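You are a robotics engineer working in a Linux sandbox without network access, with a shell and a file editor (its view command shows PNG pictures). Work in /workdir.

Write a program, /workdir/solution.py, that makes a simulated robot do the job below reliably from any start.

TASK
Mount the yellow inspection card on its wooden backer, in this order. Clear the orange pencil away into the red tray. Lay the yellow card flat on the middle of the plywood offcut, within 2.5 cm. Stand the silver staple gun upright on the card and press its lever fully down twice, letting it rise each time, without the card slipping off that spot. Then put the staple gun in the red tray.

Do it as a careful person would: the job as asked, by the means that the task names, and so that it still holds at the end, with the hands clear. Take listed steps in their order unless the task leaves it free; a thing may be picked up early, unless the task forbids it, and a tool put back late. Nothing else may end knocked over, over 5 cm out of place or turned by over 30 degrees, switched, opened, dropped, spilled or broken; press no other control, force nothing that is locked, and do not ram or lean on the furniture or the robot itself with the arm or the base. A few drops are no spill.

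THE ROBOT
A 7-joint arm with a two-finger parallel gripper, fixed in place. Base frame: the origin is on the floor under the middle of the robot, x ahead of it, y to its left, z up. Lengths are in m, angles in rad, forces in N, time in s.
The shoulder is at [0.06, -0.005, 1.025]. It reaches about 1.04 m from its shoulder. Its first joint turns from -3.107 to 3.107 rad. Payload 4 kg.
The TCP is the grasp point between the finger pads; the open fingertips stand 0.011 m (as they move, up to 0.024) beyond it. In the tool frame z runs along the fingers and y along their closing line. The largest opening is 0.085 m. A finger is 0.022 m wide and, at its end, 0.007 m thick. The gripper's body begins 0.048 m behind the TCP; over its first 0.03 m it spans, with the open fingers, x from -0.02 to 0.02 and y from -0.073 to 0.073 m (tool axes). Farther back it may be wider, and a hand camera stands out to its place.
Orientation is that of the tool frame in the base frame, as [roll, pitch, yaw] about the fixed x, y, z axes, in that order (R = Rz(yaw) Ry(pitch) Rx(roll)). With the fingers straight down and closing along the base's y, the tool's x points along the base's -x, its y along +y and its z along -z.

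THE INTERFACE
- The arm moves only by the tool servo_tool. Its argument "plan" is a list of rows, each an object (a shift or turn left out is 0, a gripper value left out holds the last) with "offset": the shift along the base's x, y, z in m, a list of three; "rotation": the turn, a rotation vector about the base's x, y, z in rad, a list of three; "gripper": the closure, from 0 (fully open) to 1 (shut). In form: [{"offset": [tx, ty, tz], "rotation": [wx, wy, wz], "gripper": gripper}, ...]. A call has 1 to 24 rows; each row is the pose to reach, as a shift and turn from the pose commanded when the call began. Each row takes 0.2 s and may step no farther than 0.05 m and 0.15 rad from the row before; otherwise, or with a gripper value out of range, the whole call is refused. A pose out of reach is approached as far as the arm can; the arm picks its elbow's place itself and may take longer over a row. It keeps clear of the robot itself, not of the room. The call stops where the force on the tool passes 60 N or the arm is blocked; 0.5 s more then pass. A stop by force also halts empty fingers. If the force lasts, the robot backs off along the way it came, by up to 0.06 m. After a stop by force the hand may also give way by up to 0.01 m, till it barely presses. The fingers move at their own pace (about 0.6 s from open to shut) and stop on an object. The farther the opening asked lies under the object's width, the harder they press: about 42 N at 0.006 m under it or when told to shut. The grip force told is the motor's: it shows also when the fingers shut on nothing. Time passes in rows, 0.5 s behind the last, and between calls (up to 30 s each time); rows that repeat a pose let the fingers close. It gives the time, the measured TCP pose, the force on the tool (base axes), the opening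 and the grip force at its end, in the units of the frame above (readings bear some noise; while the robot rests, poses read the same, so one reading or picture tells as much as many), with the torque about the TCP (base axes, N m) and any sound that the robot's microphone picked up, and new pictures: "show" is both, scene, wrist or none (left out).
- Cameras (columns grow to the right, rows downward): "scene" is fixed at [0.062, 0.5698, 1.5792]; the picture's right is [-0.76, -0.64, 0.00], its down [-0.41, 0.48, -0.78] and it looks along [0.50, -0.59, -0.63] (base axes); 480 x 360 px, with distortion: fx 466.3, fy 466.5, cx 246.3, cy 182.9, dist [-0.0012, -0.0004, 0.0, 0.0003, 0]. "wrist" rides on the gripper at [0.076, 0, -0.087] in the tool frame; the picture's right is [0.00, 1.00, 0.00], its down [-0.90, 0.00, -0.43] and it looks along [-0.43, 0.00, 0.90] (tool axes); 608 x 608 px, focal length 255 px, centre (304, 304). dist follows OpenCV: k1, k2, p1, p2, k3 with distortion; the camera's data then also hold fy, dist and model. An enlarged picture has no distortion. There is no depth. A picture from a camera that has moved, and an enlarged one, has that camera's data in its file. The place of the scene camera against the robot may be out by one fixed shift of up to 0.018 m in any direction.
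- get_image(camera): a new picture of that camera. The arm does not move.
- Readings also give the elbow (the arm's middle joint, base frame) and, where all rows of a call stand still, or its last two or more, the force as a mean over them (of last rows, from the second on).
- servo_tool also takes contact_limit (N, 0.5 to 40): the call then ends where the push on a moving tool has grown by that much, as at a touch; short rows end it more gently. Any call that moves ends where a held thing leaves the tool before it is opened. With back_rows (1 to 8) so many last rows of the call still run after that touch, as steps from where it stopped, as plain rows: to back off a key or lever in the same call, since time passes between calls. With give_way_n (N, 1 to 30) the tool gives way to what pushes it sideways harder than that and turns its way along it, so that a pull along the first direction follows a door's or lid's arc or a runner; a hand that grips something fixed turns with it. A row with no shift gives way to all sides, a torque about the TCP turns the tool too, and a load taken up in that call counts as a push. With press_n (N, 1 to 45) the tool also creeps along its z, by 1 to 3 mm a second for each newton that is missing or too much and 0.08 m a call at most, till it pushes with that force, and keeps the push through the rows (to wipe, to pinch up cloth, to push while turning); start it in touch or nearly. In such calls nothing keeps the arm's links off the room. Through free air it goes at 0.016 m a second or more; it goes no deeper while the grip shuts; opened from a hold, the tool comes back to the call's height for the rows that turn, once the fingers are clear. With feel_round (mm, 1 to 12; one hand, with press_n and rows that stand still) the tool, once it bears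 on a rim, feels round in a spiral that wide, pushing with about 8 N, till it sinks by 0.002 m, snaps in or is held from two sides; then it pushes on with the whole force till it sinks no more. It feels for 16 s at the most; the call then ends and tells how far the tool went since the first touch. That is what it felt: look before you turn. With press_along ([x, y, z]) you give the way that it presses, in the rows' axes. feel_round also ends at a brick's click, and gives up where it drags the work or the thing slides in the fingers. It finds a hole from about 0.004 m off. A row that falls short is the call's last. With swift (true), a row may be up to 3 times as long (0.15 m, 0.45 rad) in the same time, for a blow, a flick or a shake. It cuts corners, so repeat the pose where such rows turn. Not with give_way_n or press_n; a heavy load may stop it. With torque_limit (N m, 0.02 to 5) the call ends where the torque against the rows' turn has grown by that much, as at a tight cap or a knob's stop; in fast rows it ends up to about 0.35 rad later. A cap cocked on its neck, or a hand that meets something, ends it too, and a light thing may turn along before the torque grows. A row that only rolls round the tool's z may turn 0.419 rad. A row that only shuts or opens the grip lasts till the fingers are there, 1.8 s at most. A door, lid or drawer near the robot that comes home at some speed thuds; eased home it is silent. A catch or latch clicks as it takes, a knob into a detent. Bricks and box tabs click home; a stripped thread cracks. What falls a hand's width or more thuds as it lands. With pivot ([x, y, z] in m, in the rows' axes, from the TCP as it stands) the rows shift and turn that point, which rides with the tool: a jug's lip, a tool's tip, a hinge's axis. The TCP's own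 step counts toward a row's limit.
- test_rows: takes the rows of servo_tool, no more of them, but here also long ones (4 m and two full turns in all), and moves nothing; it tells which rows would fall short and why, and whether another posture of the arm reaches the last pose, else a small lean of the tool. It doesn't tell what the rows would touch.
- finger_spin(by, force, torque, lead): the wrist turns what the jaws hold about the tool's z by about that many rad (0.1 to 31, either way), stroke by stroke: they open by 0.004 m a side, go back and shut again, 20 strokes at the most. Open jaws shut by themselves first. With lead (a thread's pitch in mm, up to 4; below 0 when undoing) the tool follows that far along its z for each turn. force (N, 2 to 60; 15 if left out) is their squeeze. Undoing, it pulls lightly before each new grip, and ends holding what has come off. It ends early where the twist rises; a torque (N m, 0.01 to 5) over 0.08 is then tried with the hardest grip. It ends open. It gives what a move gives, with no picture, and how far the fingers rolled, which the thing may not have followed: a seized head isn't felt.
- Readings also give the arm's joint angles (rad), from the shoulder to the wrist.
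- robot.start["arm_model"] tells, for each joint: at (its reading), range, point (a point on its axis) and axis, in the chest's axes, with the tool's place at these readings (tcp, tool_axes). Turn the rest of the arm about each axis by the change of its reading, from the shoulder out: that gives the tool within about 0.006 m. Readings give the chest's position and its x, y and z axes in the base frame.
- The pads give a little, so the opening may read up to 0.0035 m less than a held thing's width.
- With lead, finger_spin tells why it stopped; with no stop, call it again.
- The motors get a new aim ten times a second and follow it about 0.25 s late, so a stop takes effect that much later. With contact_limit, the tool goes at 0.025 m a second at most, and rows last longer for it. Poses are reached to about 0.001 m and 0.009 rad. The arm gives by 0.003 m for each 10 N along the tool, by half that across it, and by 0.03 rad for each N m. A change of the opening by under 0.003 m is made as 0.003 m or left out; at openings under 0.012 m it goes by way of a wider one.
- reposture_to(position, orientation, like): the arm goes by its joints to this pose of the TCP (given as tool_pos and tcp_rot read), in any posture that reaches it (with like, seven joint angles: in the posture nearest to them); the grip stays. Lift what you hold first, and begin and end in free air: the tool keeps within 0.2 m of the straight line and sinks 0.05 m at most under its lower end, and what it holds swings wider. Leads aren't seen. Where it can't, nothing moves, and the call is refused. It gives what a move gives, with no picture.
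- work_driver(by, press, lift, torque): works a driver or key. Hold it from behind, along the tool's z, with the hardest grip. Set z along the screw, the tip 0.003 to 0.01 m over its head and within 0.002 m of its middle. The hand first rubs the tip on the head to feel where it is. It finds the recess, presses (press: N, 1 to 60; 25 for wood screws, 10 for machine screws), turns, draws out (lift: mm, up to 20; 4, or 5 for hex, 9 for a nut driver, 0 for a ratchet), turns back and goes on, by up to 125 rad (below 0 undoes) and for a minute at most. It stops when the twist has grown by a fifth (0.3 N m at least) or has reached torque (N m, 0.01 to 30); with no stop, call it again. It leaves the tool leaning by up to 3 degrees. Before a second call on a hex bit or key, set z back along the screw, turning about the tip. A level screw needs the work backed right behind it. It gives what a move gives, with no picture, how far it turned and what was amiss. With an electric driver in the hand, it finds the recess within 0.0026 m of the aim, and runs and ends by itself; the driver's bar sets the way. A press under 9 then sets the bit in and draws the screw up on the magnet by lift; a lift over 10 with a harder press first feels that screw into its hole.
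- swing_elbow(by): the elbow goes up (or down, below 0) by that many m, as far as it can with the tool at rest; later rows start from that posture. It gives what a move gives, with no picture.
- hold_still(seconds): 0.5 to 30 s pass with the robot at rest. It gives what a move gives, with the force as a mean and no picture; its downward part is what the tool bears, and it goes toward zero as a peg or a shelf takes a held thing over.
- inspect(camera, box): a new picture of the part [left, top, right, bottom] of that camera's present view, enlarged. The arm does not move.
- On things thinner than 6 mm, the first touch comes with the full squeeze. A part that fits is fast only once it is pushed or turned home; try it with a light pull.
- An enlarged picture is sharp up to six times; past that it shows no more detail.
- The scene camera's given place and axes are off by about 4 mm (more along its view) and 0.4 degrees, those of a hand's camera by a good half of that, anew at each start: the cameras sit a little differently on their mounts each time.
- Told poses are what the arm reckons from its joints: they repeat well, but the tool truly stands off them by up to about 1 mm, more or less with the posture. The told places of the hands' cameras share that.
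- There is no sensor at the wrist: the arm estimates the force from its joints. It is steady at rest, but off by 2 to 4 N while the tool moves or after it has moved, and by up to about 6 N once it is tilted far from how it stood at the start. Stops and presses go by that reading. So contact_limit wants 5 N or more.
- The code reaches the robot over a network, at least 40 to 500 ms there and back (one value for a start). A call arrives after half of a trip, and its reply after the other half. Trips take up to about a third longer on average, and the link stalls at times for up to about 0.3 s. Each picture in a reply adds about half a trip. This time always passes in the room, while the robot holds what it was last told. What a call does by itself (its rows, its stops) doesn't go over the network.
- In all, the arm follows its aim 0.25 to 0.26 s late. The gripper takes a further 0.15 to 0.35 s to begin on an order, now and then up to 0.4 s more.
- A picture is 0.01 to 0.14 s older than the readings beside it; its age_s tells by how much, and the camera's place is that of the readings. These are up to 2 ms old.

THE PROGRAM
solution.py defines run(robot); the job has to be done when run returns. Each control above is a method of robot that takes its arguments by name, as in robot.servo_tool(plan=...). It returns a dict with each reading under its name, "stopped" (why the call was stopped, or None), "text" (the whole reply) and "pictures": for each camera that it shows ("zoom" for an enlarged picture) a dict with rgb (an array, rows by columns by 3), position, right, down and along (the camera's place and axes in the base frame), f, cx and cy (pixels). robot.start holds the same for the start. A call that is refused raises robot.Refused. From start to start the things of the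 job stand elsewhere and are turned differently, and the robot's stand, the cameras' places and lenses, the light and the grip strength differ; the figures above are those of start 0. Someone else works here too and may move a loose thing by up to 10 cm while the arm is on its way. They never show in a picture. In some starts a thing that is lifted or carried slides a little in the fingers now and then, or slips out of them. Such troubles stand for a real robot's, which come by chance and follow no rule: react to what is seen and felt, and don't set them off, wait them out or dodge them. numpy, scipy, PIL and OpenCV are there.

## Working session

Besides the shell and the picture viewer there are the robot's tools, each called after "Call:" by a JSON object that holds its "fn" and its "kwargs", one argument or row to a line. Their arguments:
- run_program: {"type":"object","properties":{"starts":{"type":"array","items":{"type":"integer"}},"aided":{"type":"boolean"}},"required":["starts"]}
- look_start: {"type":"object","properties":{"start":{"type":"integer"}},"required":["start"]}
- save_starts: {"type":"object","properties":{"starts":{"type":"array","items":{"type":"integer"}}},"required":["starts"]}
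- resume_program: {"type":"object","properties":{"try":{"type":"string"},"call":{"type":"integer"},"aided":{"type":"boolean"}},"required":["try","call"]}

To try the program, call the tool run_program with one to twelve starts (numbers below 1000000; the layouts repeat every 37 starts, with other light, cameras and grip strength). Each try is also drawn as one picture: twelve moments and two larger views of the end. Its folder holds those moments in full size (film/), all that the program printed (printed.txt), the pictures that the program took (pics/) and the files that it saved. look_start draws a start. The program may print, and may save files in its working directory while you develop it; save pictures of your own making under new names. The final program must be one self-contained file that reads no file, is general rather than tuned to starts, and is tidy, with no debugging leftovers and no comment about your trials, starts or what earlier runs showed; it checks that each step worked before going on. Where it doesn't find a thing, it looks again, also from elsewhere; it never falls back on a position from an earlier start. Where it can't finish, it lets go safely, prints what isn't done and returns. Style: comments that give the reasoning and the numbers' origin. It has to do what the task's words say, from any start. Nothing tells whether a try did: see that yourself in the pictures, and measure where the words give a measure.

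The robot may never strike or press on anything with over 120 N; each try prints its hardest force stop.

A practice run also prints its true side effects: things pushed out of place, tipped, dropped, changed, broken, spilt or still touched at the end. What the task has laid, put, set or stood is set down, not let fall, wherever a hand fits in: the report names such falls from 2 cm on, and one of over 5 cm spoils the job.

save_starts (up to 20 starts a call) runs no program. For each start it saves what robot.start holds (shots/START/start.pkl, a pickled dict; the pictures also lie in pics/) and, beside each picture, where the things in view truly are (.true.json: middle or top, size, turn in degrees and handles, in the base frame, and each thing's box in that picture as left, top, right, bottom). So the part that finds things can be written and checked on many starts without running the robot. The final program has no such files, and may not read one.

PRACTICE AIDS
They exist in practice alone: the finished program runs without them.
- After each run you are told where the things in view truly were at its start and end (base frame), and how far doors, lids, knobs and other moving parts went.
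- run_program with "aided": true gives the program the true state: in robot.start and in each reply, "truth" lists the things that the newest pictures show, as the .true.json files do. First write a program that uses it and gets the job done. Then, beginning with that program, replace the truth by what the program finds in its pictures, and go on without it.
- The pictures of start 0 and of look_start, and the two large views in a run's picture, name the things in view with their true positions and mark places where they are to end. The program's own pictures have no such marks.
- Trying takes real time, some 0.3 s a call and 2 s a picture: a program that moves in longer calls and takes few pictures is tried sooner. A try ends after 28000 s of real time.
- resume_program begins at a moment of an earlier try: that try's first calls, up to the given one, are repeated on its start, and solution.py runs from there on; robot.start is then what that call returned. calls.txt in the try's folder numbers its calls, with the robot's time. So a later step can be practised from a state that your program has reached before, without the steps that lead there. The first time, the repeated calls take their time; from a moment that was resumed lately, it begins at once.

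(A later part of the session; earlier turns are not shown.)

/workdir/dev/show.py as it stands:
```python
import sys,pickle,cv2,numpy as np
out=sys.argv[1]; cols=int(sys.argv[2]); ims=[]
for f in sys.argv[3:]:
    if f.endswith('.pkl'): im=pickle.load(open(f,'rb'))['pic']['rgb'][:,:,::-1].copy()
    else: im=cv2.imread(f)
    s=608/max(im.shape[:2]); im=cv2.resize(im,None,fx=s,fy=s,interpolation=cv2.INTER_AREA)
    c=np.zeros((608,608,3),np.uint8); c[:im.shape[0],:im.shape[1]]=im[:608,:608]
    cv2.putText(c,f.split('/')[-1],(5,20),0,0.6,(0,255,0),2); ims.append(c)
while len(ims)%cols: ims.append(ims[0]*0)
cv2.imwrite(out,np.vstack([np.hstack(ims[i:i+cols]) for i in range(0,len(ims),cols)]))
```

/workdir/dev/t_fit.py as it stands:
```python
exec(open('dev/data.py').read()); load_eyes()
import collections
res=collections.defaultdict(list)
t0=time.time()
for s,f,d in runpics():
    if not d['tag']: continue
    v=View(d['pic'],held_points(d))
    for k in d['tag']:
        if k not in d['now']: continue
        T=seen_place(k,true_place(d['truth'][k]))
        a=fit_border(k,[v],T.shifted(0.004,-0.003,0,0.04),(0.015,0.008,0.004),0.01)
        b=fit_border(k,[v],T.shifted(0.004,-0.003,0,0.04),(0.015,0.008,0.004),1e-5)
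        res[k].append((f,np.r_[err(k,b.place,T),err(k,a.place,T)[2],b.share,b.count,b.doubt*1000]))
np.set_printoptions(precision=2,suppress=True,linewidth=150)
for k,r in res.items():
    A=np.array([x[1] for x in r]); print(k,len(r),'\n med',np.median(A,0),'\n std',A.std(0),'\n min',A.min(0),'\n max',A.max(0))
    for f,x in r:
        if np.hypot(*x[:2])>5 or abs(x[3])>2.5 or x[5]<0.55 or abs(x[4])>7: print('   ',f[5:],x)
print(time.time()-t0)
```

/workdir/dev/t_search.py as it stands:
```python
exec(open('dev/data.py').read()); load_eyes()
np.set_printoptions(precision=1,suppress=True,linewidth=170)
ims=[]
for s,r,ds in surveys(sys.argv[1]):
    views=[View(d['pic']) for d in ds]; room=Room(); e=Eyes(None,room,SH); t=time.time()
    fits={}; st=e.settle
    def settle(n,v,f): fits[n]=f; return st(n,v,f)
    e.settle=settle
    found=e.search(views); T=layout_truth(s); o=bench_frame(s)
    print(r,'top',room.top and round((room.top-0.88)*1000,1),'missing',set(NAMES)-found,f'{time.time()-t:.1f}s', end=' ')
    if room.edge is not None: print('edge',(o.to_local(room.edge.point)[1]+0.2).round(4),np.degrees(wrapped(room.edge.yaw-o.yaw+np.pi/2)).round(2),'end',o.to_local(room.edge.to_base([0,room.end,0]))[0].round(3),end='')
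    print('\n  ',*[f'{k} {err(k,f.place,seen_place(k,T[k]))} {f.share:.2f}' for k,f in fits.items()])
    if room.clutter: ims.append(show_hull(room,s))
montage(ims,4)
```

Call:
{"fn": "run_program", "kwargs": {
  "starts": [9,21,36,38,28,51,66,67],
  "aided": true
}}

```text
start 9: the program ran to its end; ended at 27 s after 17 calls; force stops 0; side effects: none; picture: runs/011_start9/film.png
truly, at the start (base frame, m): carpenter pencil middle [0.42, 0.019, 0.902], turned -90.0 degrees; punch list tray top [0.59, 0.3, 0.884], turned 0.0 degrees; inspection placard middle [0.891, -0.112, 0.881], turned 0.0 degrees; plywood offcut middle [0.42, 0.031, 0.889], turned -112.0 degrees; staple gun middle [0.599, 0.117, 0.93], turned -44.0 degrees; staple gun lever middle [0.592, 0.124, 1.003], turned to -0.0 degrees (shut 0.0, open 17.0); impact driver direction switch middle [0.744, 0.099, 1.126], turned to 0.0 degrees (shut 0.0, open 50.0); impact driver chuck middle [0.759, 0.184, 1.088], turned to -0.0 degrees (shut 0.0, open 360.0); impact driver middle [0.748, 0.12, 1.028], turned 80.0 degrees; punch list tray middle [0.59, 0.3, 0.91], turned 0.0 degrees; impact driver trigger middle [0.756, 0.166, 1.029], slid to -0.0 (shut 0.0, open 0.008)
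truly, at the end (base frame, m): carpenter pencil middle [0.42, 0.019, 0.902], turned -90.0 degrees; punch list tray top [0.59, 0.3, 0.884], turned 0.0 degrees; inspection placard middle [0.891, -0.112, 0.881], turned 0.0 degrees; plywood offcut middle [0.42, 0.031, 0.889], turned -112.0 degrees; staple gun middle [0.599, 0.117, 0.93], turned -44.0 degrees; staple gun lever middle [0.592, 0.124, 1.003], turned to -0.0 degrees (shut 0.0, open 17.0); impact driver direction switch middle [0.744, 0.099, 1.126], turned to 0.0 degrees (shut 0.0, open 50.0); impact driver middle [0.748, 0.12, 1.028], turned 80.0 degrees; impact driver chuck middle [0.759, 0.184, 1.088], turned to -0.0 degrees (shut 0.0, open 360.0); cordless drill chuck middle [0.822, 0.121, 1.088], turned to 0.0 degrees (shut 0.0, open 360.0); battery pack middle [0.75, 0.133, 0.909], turned 80.0 degrees; punch list tray middle [0.59, 0.3, 0.91], turned 0.0 degrees; battery pack release button middle [0.76, 0.192, 0.921], turned to -0.0 degrees (shut 0.0, open 14.0); cordless drill direction switch middle [0.86, 0.017, 1.126], turned to -0.0 degrees (shut 0.0, open 50.0); cordless drill middle [0.852, 0.038, 1.028], turned 110.0 degrees; battery pack middle [0.848, 0.049, 0.909], turned 110.0 degrees
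truly, parts that move: staple gun lever turns from 0 (shut) to 17 (open) degrees: -0 at the start, -0 to -0 on the way, -0 at the end; impact driver direction switch turns from 0 (shut) to 50 (open) degrees: 0 at the start, 0 to 0 on the way, 0 at the end; impact driver chuck turns from 0 (shut) to 360 (open) degrees: -0 at the start, -0 to -0 on the way, -0 at the end; impact driver trigger slides from 0 (shut) to 8 (open) mm: -0 at the start, -0 to -0 on the way, -0 at the end; cordless drill direction switch turns from 0 (shut) to 50 (open) degrees: -0 at the start, -0 to -0 on the way, -0 at the end; cordless drill chuck turns from 0 (shut) to 360 (open) degrees: 0 at the start, 0 to 0 on the way, 0 at the end; battery pack release button turns from 0 (shut) to 14 (open) degrees: -0 at the start, -0 to -0 on the way, -0 at the end; cordless drill trigger slides from 0 (shut) to 8 (open) mm: -0 at the start, -0 to -0 on the way, -0 at the end

start 21: the program ran to its end; ended at 61 s after 30 calls; force stops 0; side effects: none; picture: runs/011_start21/film.png
truly, at the start (base frame, m): carpenter pencil middle [0.469, 0.08, 0.902], turned 180.0 degrees; punch list tray top [0.75, -0.09, 0.884], turned -90.0 degrees; inspection placard middle [0.361, -0.384, 0.881], turned -90.0 degrees; plywood offcut middle [0.481, 0.08, 0.889], turned 158.0 degrees; staple gun middle [0.53, -0.09, 0.93], turned 180.0 degrees; staple gun lever middle [0.54, -0.09, 1.003], turned to -0.0 degrees (shut 0.0, open 17.0); impact driver direction switch middle [0.549, -0.244, 1.126], turned to 0.0 degrees (shut 0.0, open 50.0); cordless drill direction switch middle [0.467, -0.36, 1.126], turned to -0.0 degrees (shut 0.0, open 50.0); impact driver middle [0.57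, -0.248, 1.028], turned -10.0 degrees; cordless drill middle [0.488, -0.352, 1.028], turned 20.0 degrees; cordless drill chuck middle [0.571, -0.322, 1.088], turned to 0.0 degrees (shut 0.0, open 360.0); cordless drill trigger middle [0.531, -0.337, 1.029], slid to -0.0 (shut 0.0, open 0.008); impact driver chuck middle [0.634, -0.259, 1.088], turned to -0.0 degrees (shut 0.0, open 360.0); impact driver trigger middle [0.616, -0.256, 1.029], slid to -0.0 (shut 0.0, open 0.008); battery pack middle [0.583, -0.25, 0.909], turned -10.0 degrees; battery pack middle [0.499, -0.348, 0.909], turned 20.0 degrees
truly, at the end (base frame, m): carpenter pencil middle [0.469, 0.08, 0.902], turned 180.0 degrees; punch list tray top [0.75, -0.09, 0.884], turned -90.0 degrees; inspection placard middle [0.361, -0.384, 0.881], turned -90.0 degrees; plywood offcut middle [0.481, 0.08, 0.889], turned 158.0 degrees; staple gun middle [0.53, -0.09, 0.93], turned 180.0 degrees; staple gun lever middle [0.54, -0.09, 1.003], turned to -0.0 degrees (shut 0.0, open 17.0); impact driver direction switch middle [0.549, -0.244, 1.126], turned to 0.0 degrees (shut 0.0, open 50.0); impact driver middle [0.57, -0.248, 1.028], turned -10.0 degrees; impact driver chuck middle [0.634, -0.259, 1.088], turned to -0.0 degrees (shut 0.0, open 360.0); impact driver trigger middle [0.616, -0.256, 1.029], slid to -0.0 (shut 0.0, open 0.008); cordless drill chuck middle [0.571, -0.322, 1.088], turned to 0.0 degrees (shut 0.0, open 360.0); battery pack middle [0.583, -0.25, 0.909], turned -10.0 degrees; punch list tray middle [0.75, -0.09, 0.91], turned -90.0 degrees; battery pack release button middle [0.642, -0.261, 0.921], turned to -0.0 degrees (shut 0.0, open 14.0); cordless drill direction switch middle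 [0.467, -0.36, 1.126], turned to -0.0 degrees (shut 0.0, open 50.0); cordless drill middle [0.488, -0.352, 1.028], turned 20.0 degrees
truly, parts that move: staple gun lever turns from 0 (shut) to 17 (open) degrees: -0 at the start, -0 to -0 on the way, -0 at the end; impact driver direction switch turns from 0 (shut) to 50 (open) degrees: 0 at the start, 0 to 0 on the way, 0 at the end; cordless drill direction switch turns from 0 (shut) to 50 (open) degrees: -0 at the start, -0 to -0 on the way, -0 at the end; cordless drill chuck turns from 0 (shut) to 360 (open) degrees: 0 at the start, 0 to 0 on the way, 0 at the end; cordless drill trigger slides from 0 (shut) to 8 (open) mm: -0 at the start, -0 to -0 on the way, -0 at the end; impact driver chuck turns from 0 (shut) to 360 (open) degrees: -0 at the start, -0 to -0 on the way, -0 at the end; impact driver trigger slides from 0 (shut) to 8 (open) mm: -0 at the start, -0 to -0 on the way, -0 at the end; battery pack release button turns from 0 (shut) to 14 (open) degrees: -0 at the start, -0 to -0 on the way, -0 at the end

start 36: the program ran to its end; ended at 29 s after 17 calls; force stops 0; side effects: none; picture: runs/011_start36/film.png
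truly, at the start (base frame, m): carpenter pencil middle [0.42, -0.081, 0.902], turned -90.0 degrees; punch list tray top [0.791, 0.217, 0.884], turned 175.0 degrees; inspection placard middle [0.635, -0.194, 0.881], turned 0.0 degrees; plywood offcut middle [0.42, -0.069, 0.889], turned -112.0 degrees; staple gun middle [0.617, -0.039, 0.93], turned -120.0 degrees; staple gun lever middle [0.622, -0.03, 1.003], turned to -0.0 degrees (shut 0.0, open 17.0); impact driver direction switch middle [0.744, -0.001, 1.126], turned to 0.0 degrees (shut 0.0, open 50.0); impact driver middle [0.748, 0.02, 1.028], turned 80.0 degrees; impact driver chuck middle [0.759, 0.084, 1.088], turned to -0.0 degrees (shut 0.0, open 360.0)
truly, at the end (base frame, m): carpenter pencil middle [0.42, -0.081, 0.902], turned -90.0 degrees; punch list tray top [0.791, 0.217, 0.884], turned 175.0 degrees; inspection placard middle [0.635, -0.194, 0.881], turned 0.0 degrees; plywood offcut middle [0.42, -0.069, 0.889], turned -112.0 degrees; staple gun middle [0.617, -0.039, 0.93], turned -120.0 degrees; staple gun lever middle [0.622, -0.03, 1.003], turned to -0.0 degrees (shut 0.0, open 17.0); impact driver direction switch middle [0.744, -0.001, 1.126], turned to 0.0 degrees (shut 0.0, open 50.0); impact driver middle [0.748, 0.02, 1.028], turned 80.0 degrees; impact driver chuck middle [0.759, 0.084, 1.088], turned to -0.0 degrees (shut 0.0, open 360.0); cordless drill chuck middle [0.822, 0.021, 1.088], turned to 0.0 degrees (shut 0.0, open 360.0); cordless drill direction switch middle [0.86, -0.083, 1.126], turned to -0.0 degrees (shut 0.0, open 50.0); cordless drill middle [0.852, -0.062, 1.028], turned 110.0 degrees; battery pack middle [0.75, 0.033, 0.909], turned 80.0 degrees;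 battery pack release button middle [0.76, 0.092, 0.921], turned to -0.0 degrees (shut 0.0, open 14.0); battery pack middle [0.848, -0.051, 0.909], turned 110.0 degrees; end cabinet top drawer middle [0.64, -0.075, 0.714], slid to 0.0 (shut 0.0, open 0.4)
truly, parts that move: staple gun lever turns from 0 (shut) to 17 (open) degrees: -0 at the start, -0 to -0 on the way, -0 at the end; impact driver direction switch turns from 0 (shut) to 50 (open) degrees: 0 at the start, 0 to 0 on the way, 0 at the end; impact driver chuck turns from 0 (shut) to 360 (open) degrees: -0 at the start, -0 to -0 on the way, -0 at the end; impact driver trigger slides from 0 (shut) to 8 (open) mm: -0 at the start, -0 to -0 on the way, -0 at the end; cordless drill chuck turns from 0 (shut) to 360 (open) degrees: 0 at the start, 0 to 0 on the way, 0 at the end; cordless drill direction switch turns from 0 (shut) to 50 (open) degrees: -0 at the start, -0 to -0 on the way, -0 at the end; cordless drill trigger slides from 0 (shut) to 8 (open) mm: -0 at the start, -0 to -0 on the way, -0 at the end; battery pack release button turns from 0 (shut) to 14 (open) degrees: -0 at the start, -0 to -0 on the way, -0 at the end

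start 38: the program ran to its end; ended at 65 s after 32 calls; force stops 0; side effects: none; picture: runs/011_start38/film.png
truly, at the start (base frame, m): carpenter pencil middle [0.469, 0.08, 0.902], turned 180.0 degrees; punch list tray top [0.797, -0.071, 0.884], turned 96.0 degrees; inspection placard middle [0.336, -0.408, 0.881], turned -90.0 degrees; plywood offcut middle [0.481, 0.08, 0.889], turned 158.0 degrees; staple gun middle [0.363, -0.104, 0.93], turned -33.0 degrees; staple gun lever middle [0.355, -0.099, 1.003], turned to -0.0 degrees (shut 0.0, open 17.0); cordless drill direction switch middle [0.467, -0.36, 1.126], turned to -0.0 degrees (shut 0.0, open 50.0); cordless drill middle [0.488, -0.352, 1.028], turned 20.0 degrees; impact driver direction switch middle [0.549, -0.244, 1.126], turned to 0.0 degrees (shut 0.0, open 50.0); cordless drill trigger middle [0.531, -0.337, 1.029], slid to -0.0 (shut 0.0, open 0.008); cordless drill chuck middle [0.571, -0.322, 1.088], turned to 0.0 degrees (shut 0.0, open 360.0); impact driver middle [0.57, -0.248, 1.028], turned -10.0 degrees; battery pack middle [0.499, -0.348, 0.909], turned 20.0 degrees; impact driver chuck middle [0.634, -0.259, 1.088], turned to -0.0 degrees (shut 0.0, open 360.0); impact driver trigger middle [0.616, -0.256, 1.029], slid to -0.0 (shut 0.0, open 0.008); battery pack middle [0.583, -0.25, 0.909], turned -10.0 degrees
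truly, at the end (base frame, m): carpenter pencil middle [0.469, 0.08, 0.902], turned 180.0 degrees; punch list tray top [0.797, -0.071, 0.884], turned 96.0 degrees; inspection placard middle [0.336, -0.408, 0.881], turned -90.0 degrees; plywood offcut middle [0.481, 0.08, 0.889], turned 158.0 degrees; staple gun middle [0.363, -0.104, 0.93], turned -33.0 degrees; staple gun lever middle [0.355, -0.099, 1.003], turned to -0.0 degrees (shut 0.0, open 17.0); impact driver direction switch middle [0.549, -0.244, 1.126], turned to 0.0 degrees (shut 0.0, open 50.0); impact driver middle [0.57, -0.248, 1.028], turned -10.0 degrees; cordless drill direction switch middle [0.467, -0.36, 1.126], turned to -0.0 degrees (shut 0.0, open 50.0); impact driver chuck middle [0.634, -0.259, 1.088], turned to -0.0 degrees (shut 0.0, open 360.0); impact driver trigger middle [0.616, -0.256, 1.029], slid to -0.0 (shut 0.0, open 0.008); cordless drill chuck middle [0.571, -0.322, 1.088], turned to 0.0 degrees (shut 0.0, open 360.0); cordless drill middle [0.488, -0.352, 1.028], turned 20.0 degrees; battery pack middle [0.583, -0.25, 0.909], turned -10.0 degrees; battery pack release button middle [0.556, -0.328, 0.921], turned to -0.0 degrees (shut 0.0, open 14.0); battery pack middle [0.499, -0.348, 0.909], turned 20.0 degrees
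truly, parts that move: staple gun lever turns from 0 (shut) to 17 (open) degrees: -0 at the start, -0 to -0 on the way, -0 at the end; cordless drill direction switch turns from 0 (shut) to 50 (open) degrees: -0 at the start, -0 to -0 on the way, -0 at the end; impact driver direction switch turns from 0 (shut) to 50 (open) degrees: 0 at the start, 0 to 0 on the way, 0 at the end; cordless drill trigger slides from 0 (shut) to 8 (open) mm: -0 at the start, -0 to -0 on the way, -0 at the end; cordless drill chuck turns from 0 (shut) to 360 (open) degrees: 0 at the start, 0 to 0 on the way, 0 at the end; impact driver chuck turns from 0 (shut) to 360 (open) degrees: -0 at the start, -0 to -0 on the way, -0 at the end; impact driver trigger slides from 0 (shut) to 8 (open) mm: -0 at the start, -0 to -0 on the way, -0 at the end; battery pack release button turns from 0 (shut) to 14 (open) degrees: -0 at the start, -0 to -0 on the way, -0 at the end

start 28: the program ran to its end; ended at 32 s after 18 calls; force stops 0; side effects: none; picture: runs/011_start28/film.png
truly, at the start (base frame, m): carpenter pencil middle [0.42, -0.031, 0.902], turned -90.0 degrees; punch list tray top [0.513, 0.258, 0.884], turned -165.0 degrees; inspection placard middle [0.818, -0.138, 0.881], turned 0.0 degrees; plywood offcut middle [0.42, -0.019, 0.889], turned -112.0 degrees; staple gun middle [0.579, -0.124, 0.93], turned -94.0 degrees; staple gun lever middle [0.58, -0.114, 1.003], turned to -0.0 degrees (shut 0.0, open 17.0); punch list tray middle [0.513, 0.258, 0.91], turned -165.0 degrees; pipe wrench middle [0.495, 0.619, 1.095], turned -32.0 degrees; impact driver chuck middle [0.759, 0.134, 1.088], turned to -0.0 degrees (shut 0.0, open 360.0); impact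 driver direction switch middle [0.744, 0.049, 1.126], turned to 0.0 degrees (shut 0.0, open 50.0); impact driver trigger middle [0.756, 0.116, 1.029], slid to -0.0 (shut 0.0, open 0.008)
truly, at the end (base frame, m): carpenter pencil middle [0.42, -0.031, 0.902], turned -90.0 degrees; punch list tray top [0.513, 0.258, 0.884], turned -165.0 degrees; inspection placard middle [0.818, -0.138, 0.881], turned 0.0 degrees; plywood offcut middle [0.42, -0.019, 0.889], turned -112.0 degrees; staple gun middle [0.579, -0.124, 0.93], turned -94.0 degrees; staple gun lever middle [0.58, -0.114, 1.003], turned to -0.0 degrees (shut 0.0, open 17.0); impact driver middle [0.748, 0.07, 1.028], turned 80.0 degrees; cordless drill direction switch middle [0.86, -0.033, 1.126], turned to -0.0 degrees (shut 0.0, open 50.0); impact driver chuck middle [0.759, 0.134, 1.088], turned to -0.0 degrees (shut 0.0, open 360.0); cordless drill middle [0.852, -0.012, 1.028], turned 110.0 degrees; battery pack middle [0.75, 0.083, 0.909], turned 80.0 degrees; battery pack middle [0.848, -0.001, 0.909], turned 110.0 degrees; battery pack release button middle [0.828, 0.056, 0.921], turned to -0.0 degrees (shut 0.0, open 14.0)
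truly, parts that move: staple gun lever turns from 0 (shut) to 17 (open) degrees: -0 at the start, -0 to -0 on the way, -0 at the end; impact driver chuck turns from 0 (shut) to 360 (open) degrees: -0 at the start, -0 to -0 on the way, -0 at the end; impact driver direction switch turns from 0 (shut) to 50 (open) degrees: 0 at the start, 0 to 0 on the way, 0 at the end; impact driver trigger slides from 0 (shut) to 8 (open) mm: -0 at the start, -0 to -0 on the way, -0 at the end; cordless drill chuck turns from 0 (shut) to 360 (open) degrees: 0 at the start, 0 to 0 on the way, 0 at the end; cordless drill direction switch turns from 0 (shut) to 50 (open) degrees: -0 at the start, -0 to -0 on the way, -0 at the end; cordless drill trigger slides from 0 (shut) to 8 (open) mm: -0 at the start, -0 to -0 on the way, -0 at the end; battery pack release button turns from 0 (shut) to 14 (open) degrees: -0 at the start, -0 to -0 on the way, -0 at the end

start 51: the program ran to its end; ended at 29 s after 17 calls; force stops 0; side effects: none; picture: runs/011_start51/film.png
truly, at the start (base frame, m): carpenter pencil middle [0.42, 0.019, 0.902], turned -90.0 degrees; punch list tray top [0.721, 0.343, 0.884], turned -174.0 degrees; inspection placard middle [0.619, -0.102, 0.881], turned 0.0 degrees; plywood offcut middle [0.42, 0.031, 0.889], turned -112.0 degrees; staple gun middle [0.585, 0.06, 0.93], turned 74.0 degrees; staple gun lever middle [0.582, 0.05, 1.003], turned to -0.0 degrees (shut 0.0, open 17.0)
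truly, at the end (base frame, m): carpenter pencil middle [0.42, 0.019, 0.902], turned -90.0 degrees; punch list tray top [0.721, 0.343, 0.884], turned -174.0 degrees; inspection placard middle [0.619, -0.102, 0.881], turned 0.0 degrees; plywood offcut middle [0.42, 0.031, 0.889], turned -112.0 degrees; staple gun middle [0.585, 0.06, 0.93], turned 74.0 degrees; staple gun lever middle [0.582, 0.05, 1.003], turned to -0.0 degrees (shut 0.0, open 17.0); impact driver direction switch middle [0.744, 0.099, 1.126], turned to 0.0 degrees (shut 0.0, open 50.0); impact driver middle [0.748, 0.12, 1.028], turned 80.0 degrees; impact driver chuck middle [0.759, 0.184, 1.088], turned to -0.0 degrees (shut 0.0, open 360.0); impact driver trigger middle [0.756, 0.166, 1.029], slid to -0.0 (shut 0.0, open 0.008); cordless drill chuck middle [0.822, 0.121, 1.088], turned to 0.0 degrees (shut 0.0, open 360.0); battery pack middle [0.75, 0.133, 0.909], turned 80.0 degrees; cordless drill direction switch middle [0.86, 0.017, 1.126], turned to -0.0 degrees (shut 0.0, open 50.0); cordless drill middle [0.852, 0.038, 1.028], turned 110.0 degrees; battery pack release button middle [0.76, 0.192, 0.921], turned to -0.0 degrees (shut 0.0, open 14.0); battery pack release button middle [0.828, 0.106, 0.921], turned to -0.0 degrees (shut 0.0, open 14.0)
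truly, parts that move: staple gun lever turns from 0 (shut) to 17 (open) degrees: -0 at the start, -0 to -0 on the way, -0 at the end; impact driver direction switch turns from 0 (shut) to 50 (open) degrees: 0 at the start, 0 to 0 on the way, 0 at the end; impact driver chuck turns from 0 (shut) to 360 (open) degrees: -0 at the start, -0 to -0 on the way, -0 at the end; impact driver trigger slides from 0 (shut) to 8 (open) mm: -0 at the start, -0 to -0 on the way, -0 at the end; cordless drill chuck turns from 0 (shut) to 360 (open) degrees: 0 at the start, 0 to 0 on the way, 0 at the end; cordless drill direction switch turns from 0 (shut) to 50 (open) degrees: -0 at the start, -0 to -0 on the way, -0 at the end; battery pack release button turns from 0 (shut) to 14 (open) degrees: -0 at the start, -0 to -0 on the way, -0 at the end; battery pack release button turns from 0 (shut) to 14 (open) degrees: -0 at the start, -0 to -0 on the way, -0 at the end

start 66: the program ran to its end; ended at 33 s after 18 calls; force stops 0; side effects: none; picture: runs/011_start66/film.png
truly, at the start (base frame, m): carpenter pencil middle [0.42, -0.031, 0.902], turned -90.0 degrees; punch list tray top [0.712, 0.278, 0.884], turned -3.0 degrees; inspection placard middle [0.82, -0.162, 0.881], turned 0.0 degrees; plywood offcut middle [0.42, -0.019, 0.889], turned -112.0 degrees; staple gun middle [0.603, -0.073, 0.93], turned -95.0 degrees; staple gun lever middle [0.604, -0.063, 1.003], turned to -0.0 degrees (shut 0.0, open 17.0); impact driver chuck middle [0.759, 0.134, 1.088], turned to -0.0 degrees (shut 0.0, open 360.0); impact driver direction switch middle [0.744, 0.049, 1.126], turned to 0.0 degrees (shut 0.0, open 50.0); impact driver trigger middle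 [0.756, 0.116, 1.029], slid to -0.0 (shut 0.0, open 0.008); impact driver middle [0.748, 0.07, 1.028], turned 80.0 degrees; pipe wrench middle [0.495, 0.619, 1.095], turned -32.0 degrees; punch list tray middle [0.712, 0.278, 0.91], turned -3.0 degrees
truly, at the end (base frame, m): carpenter pencil middle [0.42, -0.031, 0.902], turned -90.0 degrees; punch list tray top [0.712, 0.278, 0.884], turned -3.0 degrees; inspection placard middle [0.82, -0.162, 0.881], turned 0.0 degrees; plywood offcut middle [0.42, -0.019, 0.889], turned -112.0 degrees; staple gun middle [0.603, -0.073, 0.93], turned -95.0 degrees; staple gun lever middle [0.604, -0.063, 1.003], turned to -0.0 degrees (shut 0.0, open 17.0); impact driver direction switch middle [0.744, 0.049, 1.126], turned to 0.0 degrees (shut 0.0, open 50.0); impact driver middle [0.748, 0.07, 1.028], turned 80.0 degrees; impact driver chuck middle [0.759, 0.134, 1.088], turned to -0.0 degrees (shut 0.0, open 360.0); cordless drill direction switch middle [0.86, -0.033, 1.126], turned to -0.0 degrees (shut 0.0, open 50.0); cordless drill chuck middle [0.822, 0.071, 1.088], turned to 0.0 degrees (shut 0.0, open 360.0); cordless drill middle [0.852, -0.012, 1.028], turned 110.0 degrees; battery pack middle [0.75, 0.083, 0.909], turned 80.0 degrees; battery pack middle [0.848, -0.001, 0.909], turned 110.0 degrees; end cabinet top drawer middle [0.64, -0.025, 0.714], slid to 0.0 (shut 0.0, open 0.4)
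truly, parts that move: staple gun lever turns from 0 (shut) to 17 (open) degrees: -0 at the start, -0 to -0 on the way, -0 at the end; impact driver chuck turns from 0 (shut) to 360 (open) degrees: -0 at the start, -0 to -0 on the way, -0 at the end; impact driver direction switch turns from 0 (shut) to 50 (open) degrees: 0 at the start, 0 to 0 on the way, 0 at the end; impact driver trigger slides from 0 (shut) to 8 (open) mm: -0 at the start, -0 to -0 on the way, -0 at the end; cordless drill chuck turns from 0 (shut) to 360 (open) degrees: 0 at the start, 0 to 0 on the way, 0 at the end; cordless drill direction switch turns from 0 (shut) to 50 (open) degrees: -0 at the start, -0 to -0 on the way, -0 at the end; battery pack release button turns from 0 (shut) to 14 (open) degrees: -0 at the start, -0 to -0 on the way, -0 at the end; cordless drill trigger slides from 0 (shut) to 8 (open) mm: -0 at the start, -0 to -0 on the way, -0 at the end

start 67: the program ran to its end; ended at 35 s after 18 calls; force stops 0; side effects: none; picture: runs/011_start67/film.png
truly, at the start (base frame, m): carpenter pencil middle [0.42, -0.031, 0.902], turned -90.0 degrees; punch list tray top [0.674, 0.279, 0.884], turned 7.0 degrees; inspection placard middle [0.733, -0.142, 0.881], turned 0.0 degrees; plywood offcut middle [0.42, -0.019, 0.889], turned -112.0 degrees; staple gun middle [0.394, 0.17, 0.93], turned 179.0 degrees; staple gun lever middle [0.404, 0.17, 1.003], turned to -0.0 degrees (shut 0.0, open 17.0); pipe wrench middle [0.495, 0.619, 1.095], turned -32.0 degrees
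truly, at the end (base frame, m): carpenter pencil middle [0.42, -0.031, 0.902], turned -90.0 degrees; punch list tray top [0.674, 0.279, 0.884], turned 7.0 degrees; inspection placard middle [0.733, -0.142, 0.881], turned 0.0 degrees; plywood offcut middle [0.42, -0.019, 0.889], turned -112.0 degrees; staple gun middle [0.394, 0.17, 0.93], turned 179.0 degrees; staple gun lever middle [0.404, 0.17, 1.003], turned to -0.0 degrees (shut 0.0, open 17.0); impact driver direction switch middle [0.744, 0.049, 1.126], turned to 0.0 degrees (shut 0.0, open 50.0); impact driver chuck middle [0.759, 0.134, 1.088], turned to -0.0 degrees (shut 0.0, open 360.0); punch list tray middle [0.674, 0.279, 0.91], turned 7.0 degrees; impact driver middle [0.748, 0.07, 1.028], turned 80.0 degrees
truly, parts that move: staple gun lever turns from 0 (shut) to 17 (open) degrees: -0 at the start, -0 to -0 on the way, -0 at the end; impact driver direction switch turns from 0 (shut) to 50 (open) degrees: 0 at the start, 0 to 0 on the way, 0 at the end; impact driver chuck turns from 0 (shut) to 360 (open) degrees: -0 at the start, -0 to -0 on the way, -0 at the end; impact driver trigger slides from 0 (shut) to 8 (open) mm: -0 at the start, -0 to -0 on the way, -0 at the end; cordless drill chuck turns from 0 (shut) to 360 (open) degrees: 0 at the start, 0 to 0 on the way, 0 at the end; cordless drill direction switch turns from 0 (shut) to 50 (open) degrees: -0 at the start, -0 to -0 on the way, -0 at the end; cordless drill trigger slides from 0 (shut) to 8 (open) mm: -0 at the start, -0 to -0 on the way, -0 at the end; battery pack release button turns from 0 (shut) to 14 (open) degrees: -0 at the start, -0 to -0 on the way, -0 at the end
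```

```bash
cd /workdir; grep -h "reposture\|elbow\|^t " runs/011_start21/log.txt | cut -c1-170; python3 dev/show.py view/a.png 4 runs/011_start36/v00[1-4].pkl runs/011_start36/v00[67].pkl runs/011_start38/v00[14].pkl && python3 - <<'EOF'
import cv2
im=cv2.imread('/workdir/view/a.png'); cv2.imwrite('/workdir/view/a.png',cv2.resize(im,None,fx=0.75,fy=0.75,interpolation=cv2.INTER_AREA))
EOF
```

```text
reposture True [-0.07  0.01  0.29  1.41 -0.    1.72 -2.78] -> [-0.54 -0.18  0.05  1.4   0.01  1.42 -0.01]
reposture True [-0.54 -0.18  0.05  1.4   0.01  1.42 -0.01] -> [-0.   -0.18  0.    1.4   0.    1.41  0.  ]
reposture True [-0.   -0.18  0.    1.4   0.    1.41  0.  ] -> [ 0.58 -0.18 -0.01  1.4  -0.01  1.42  0.01]
elbow off 0.0928 -> 0.0777 tcp moved 0.0005 dt 1.2 [ 0.34 -0.25  0.52  1.49 -0.22  1.5   0.72]
elbow off 0.0606 -> 0.0606 tcp moved 0.0003 dt 0.9 [-0.52 -0.29  0.31  1.76 -0.33  1.09 -2.68]
elbow off 0.0752 -> 0.0752 tcp moved 0.0003 dt 0.9 [-0.55 -0.31  0.39  1.82 -0.44  1.03 -3.04]
elbow off 0.0694 -> 0.0694 tcp moved 0.0002 dt 0.9 [-0.26 -0.22  0.63  1.52 -0.23  0.66 -0.57]
elbow off 0.0818 -> 0.0688 tcp moved 0.0012 dt 1.1 [-0.47 -0.16 -0.99  1.36  0.95  1.48 -1.68]
```

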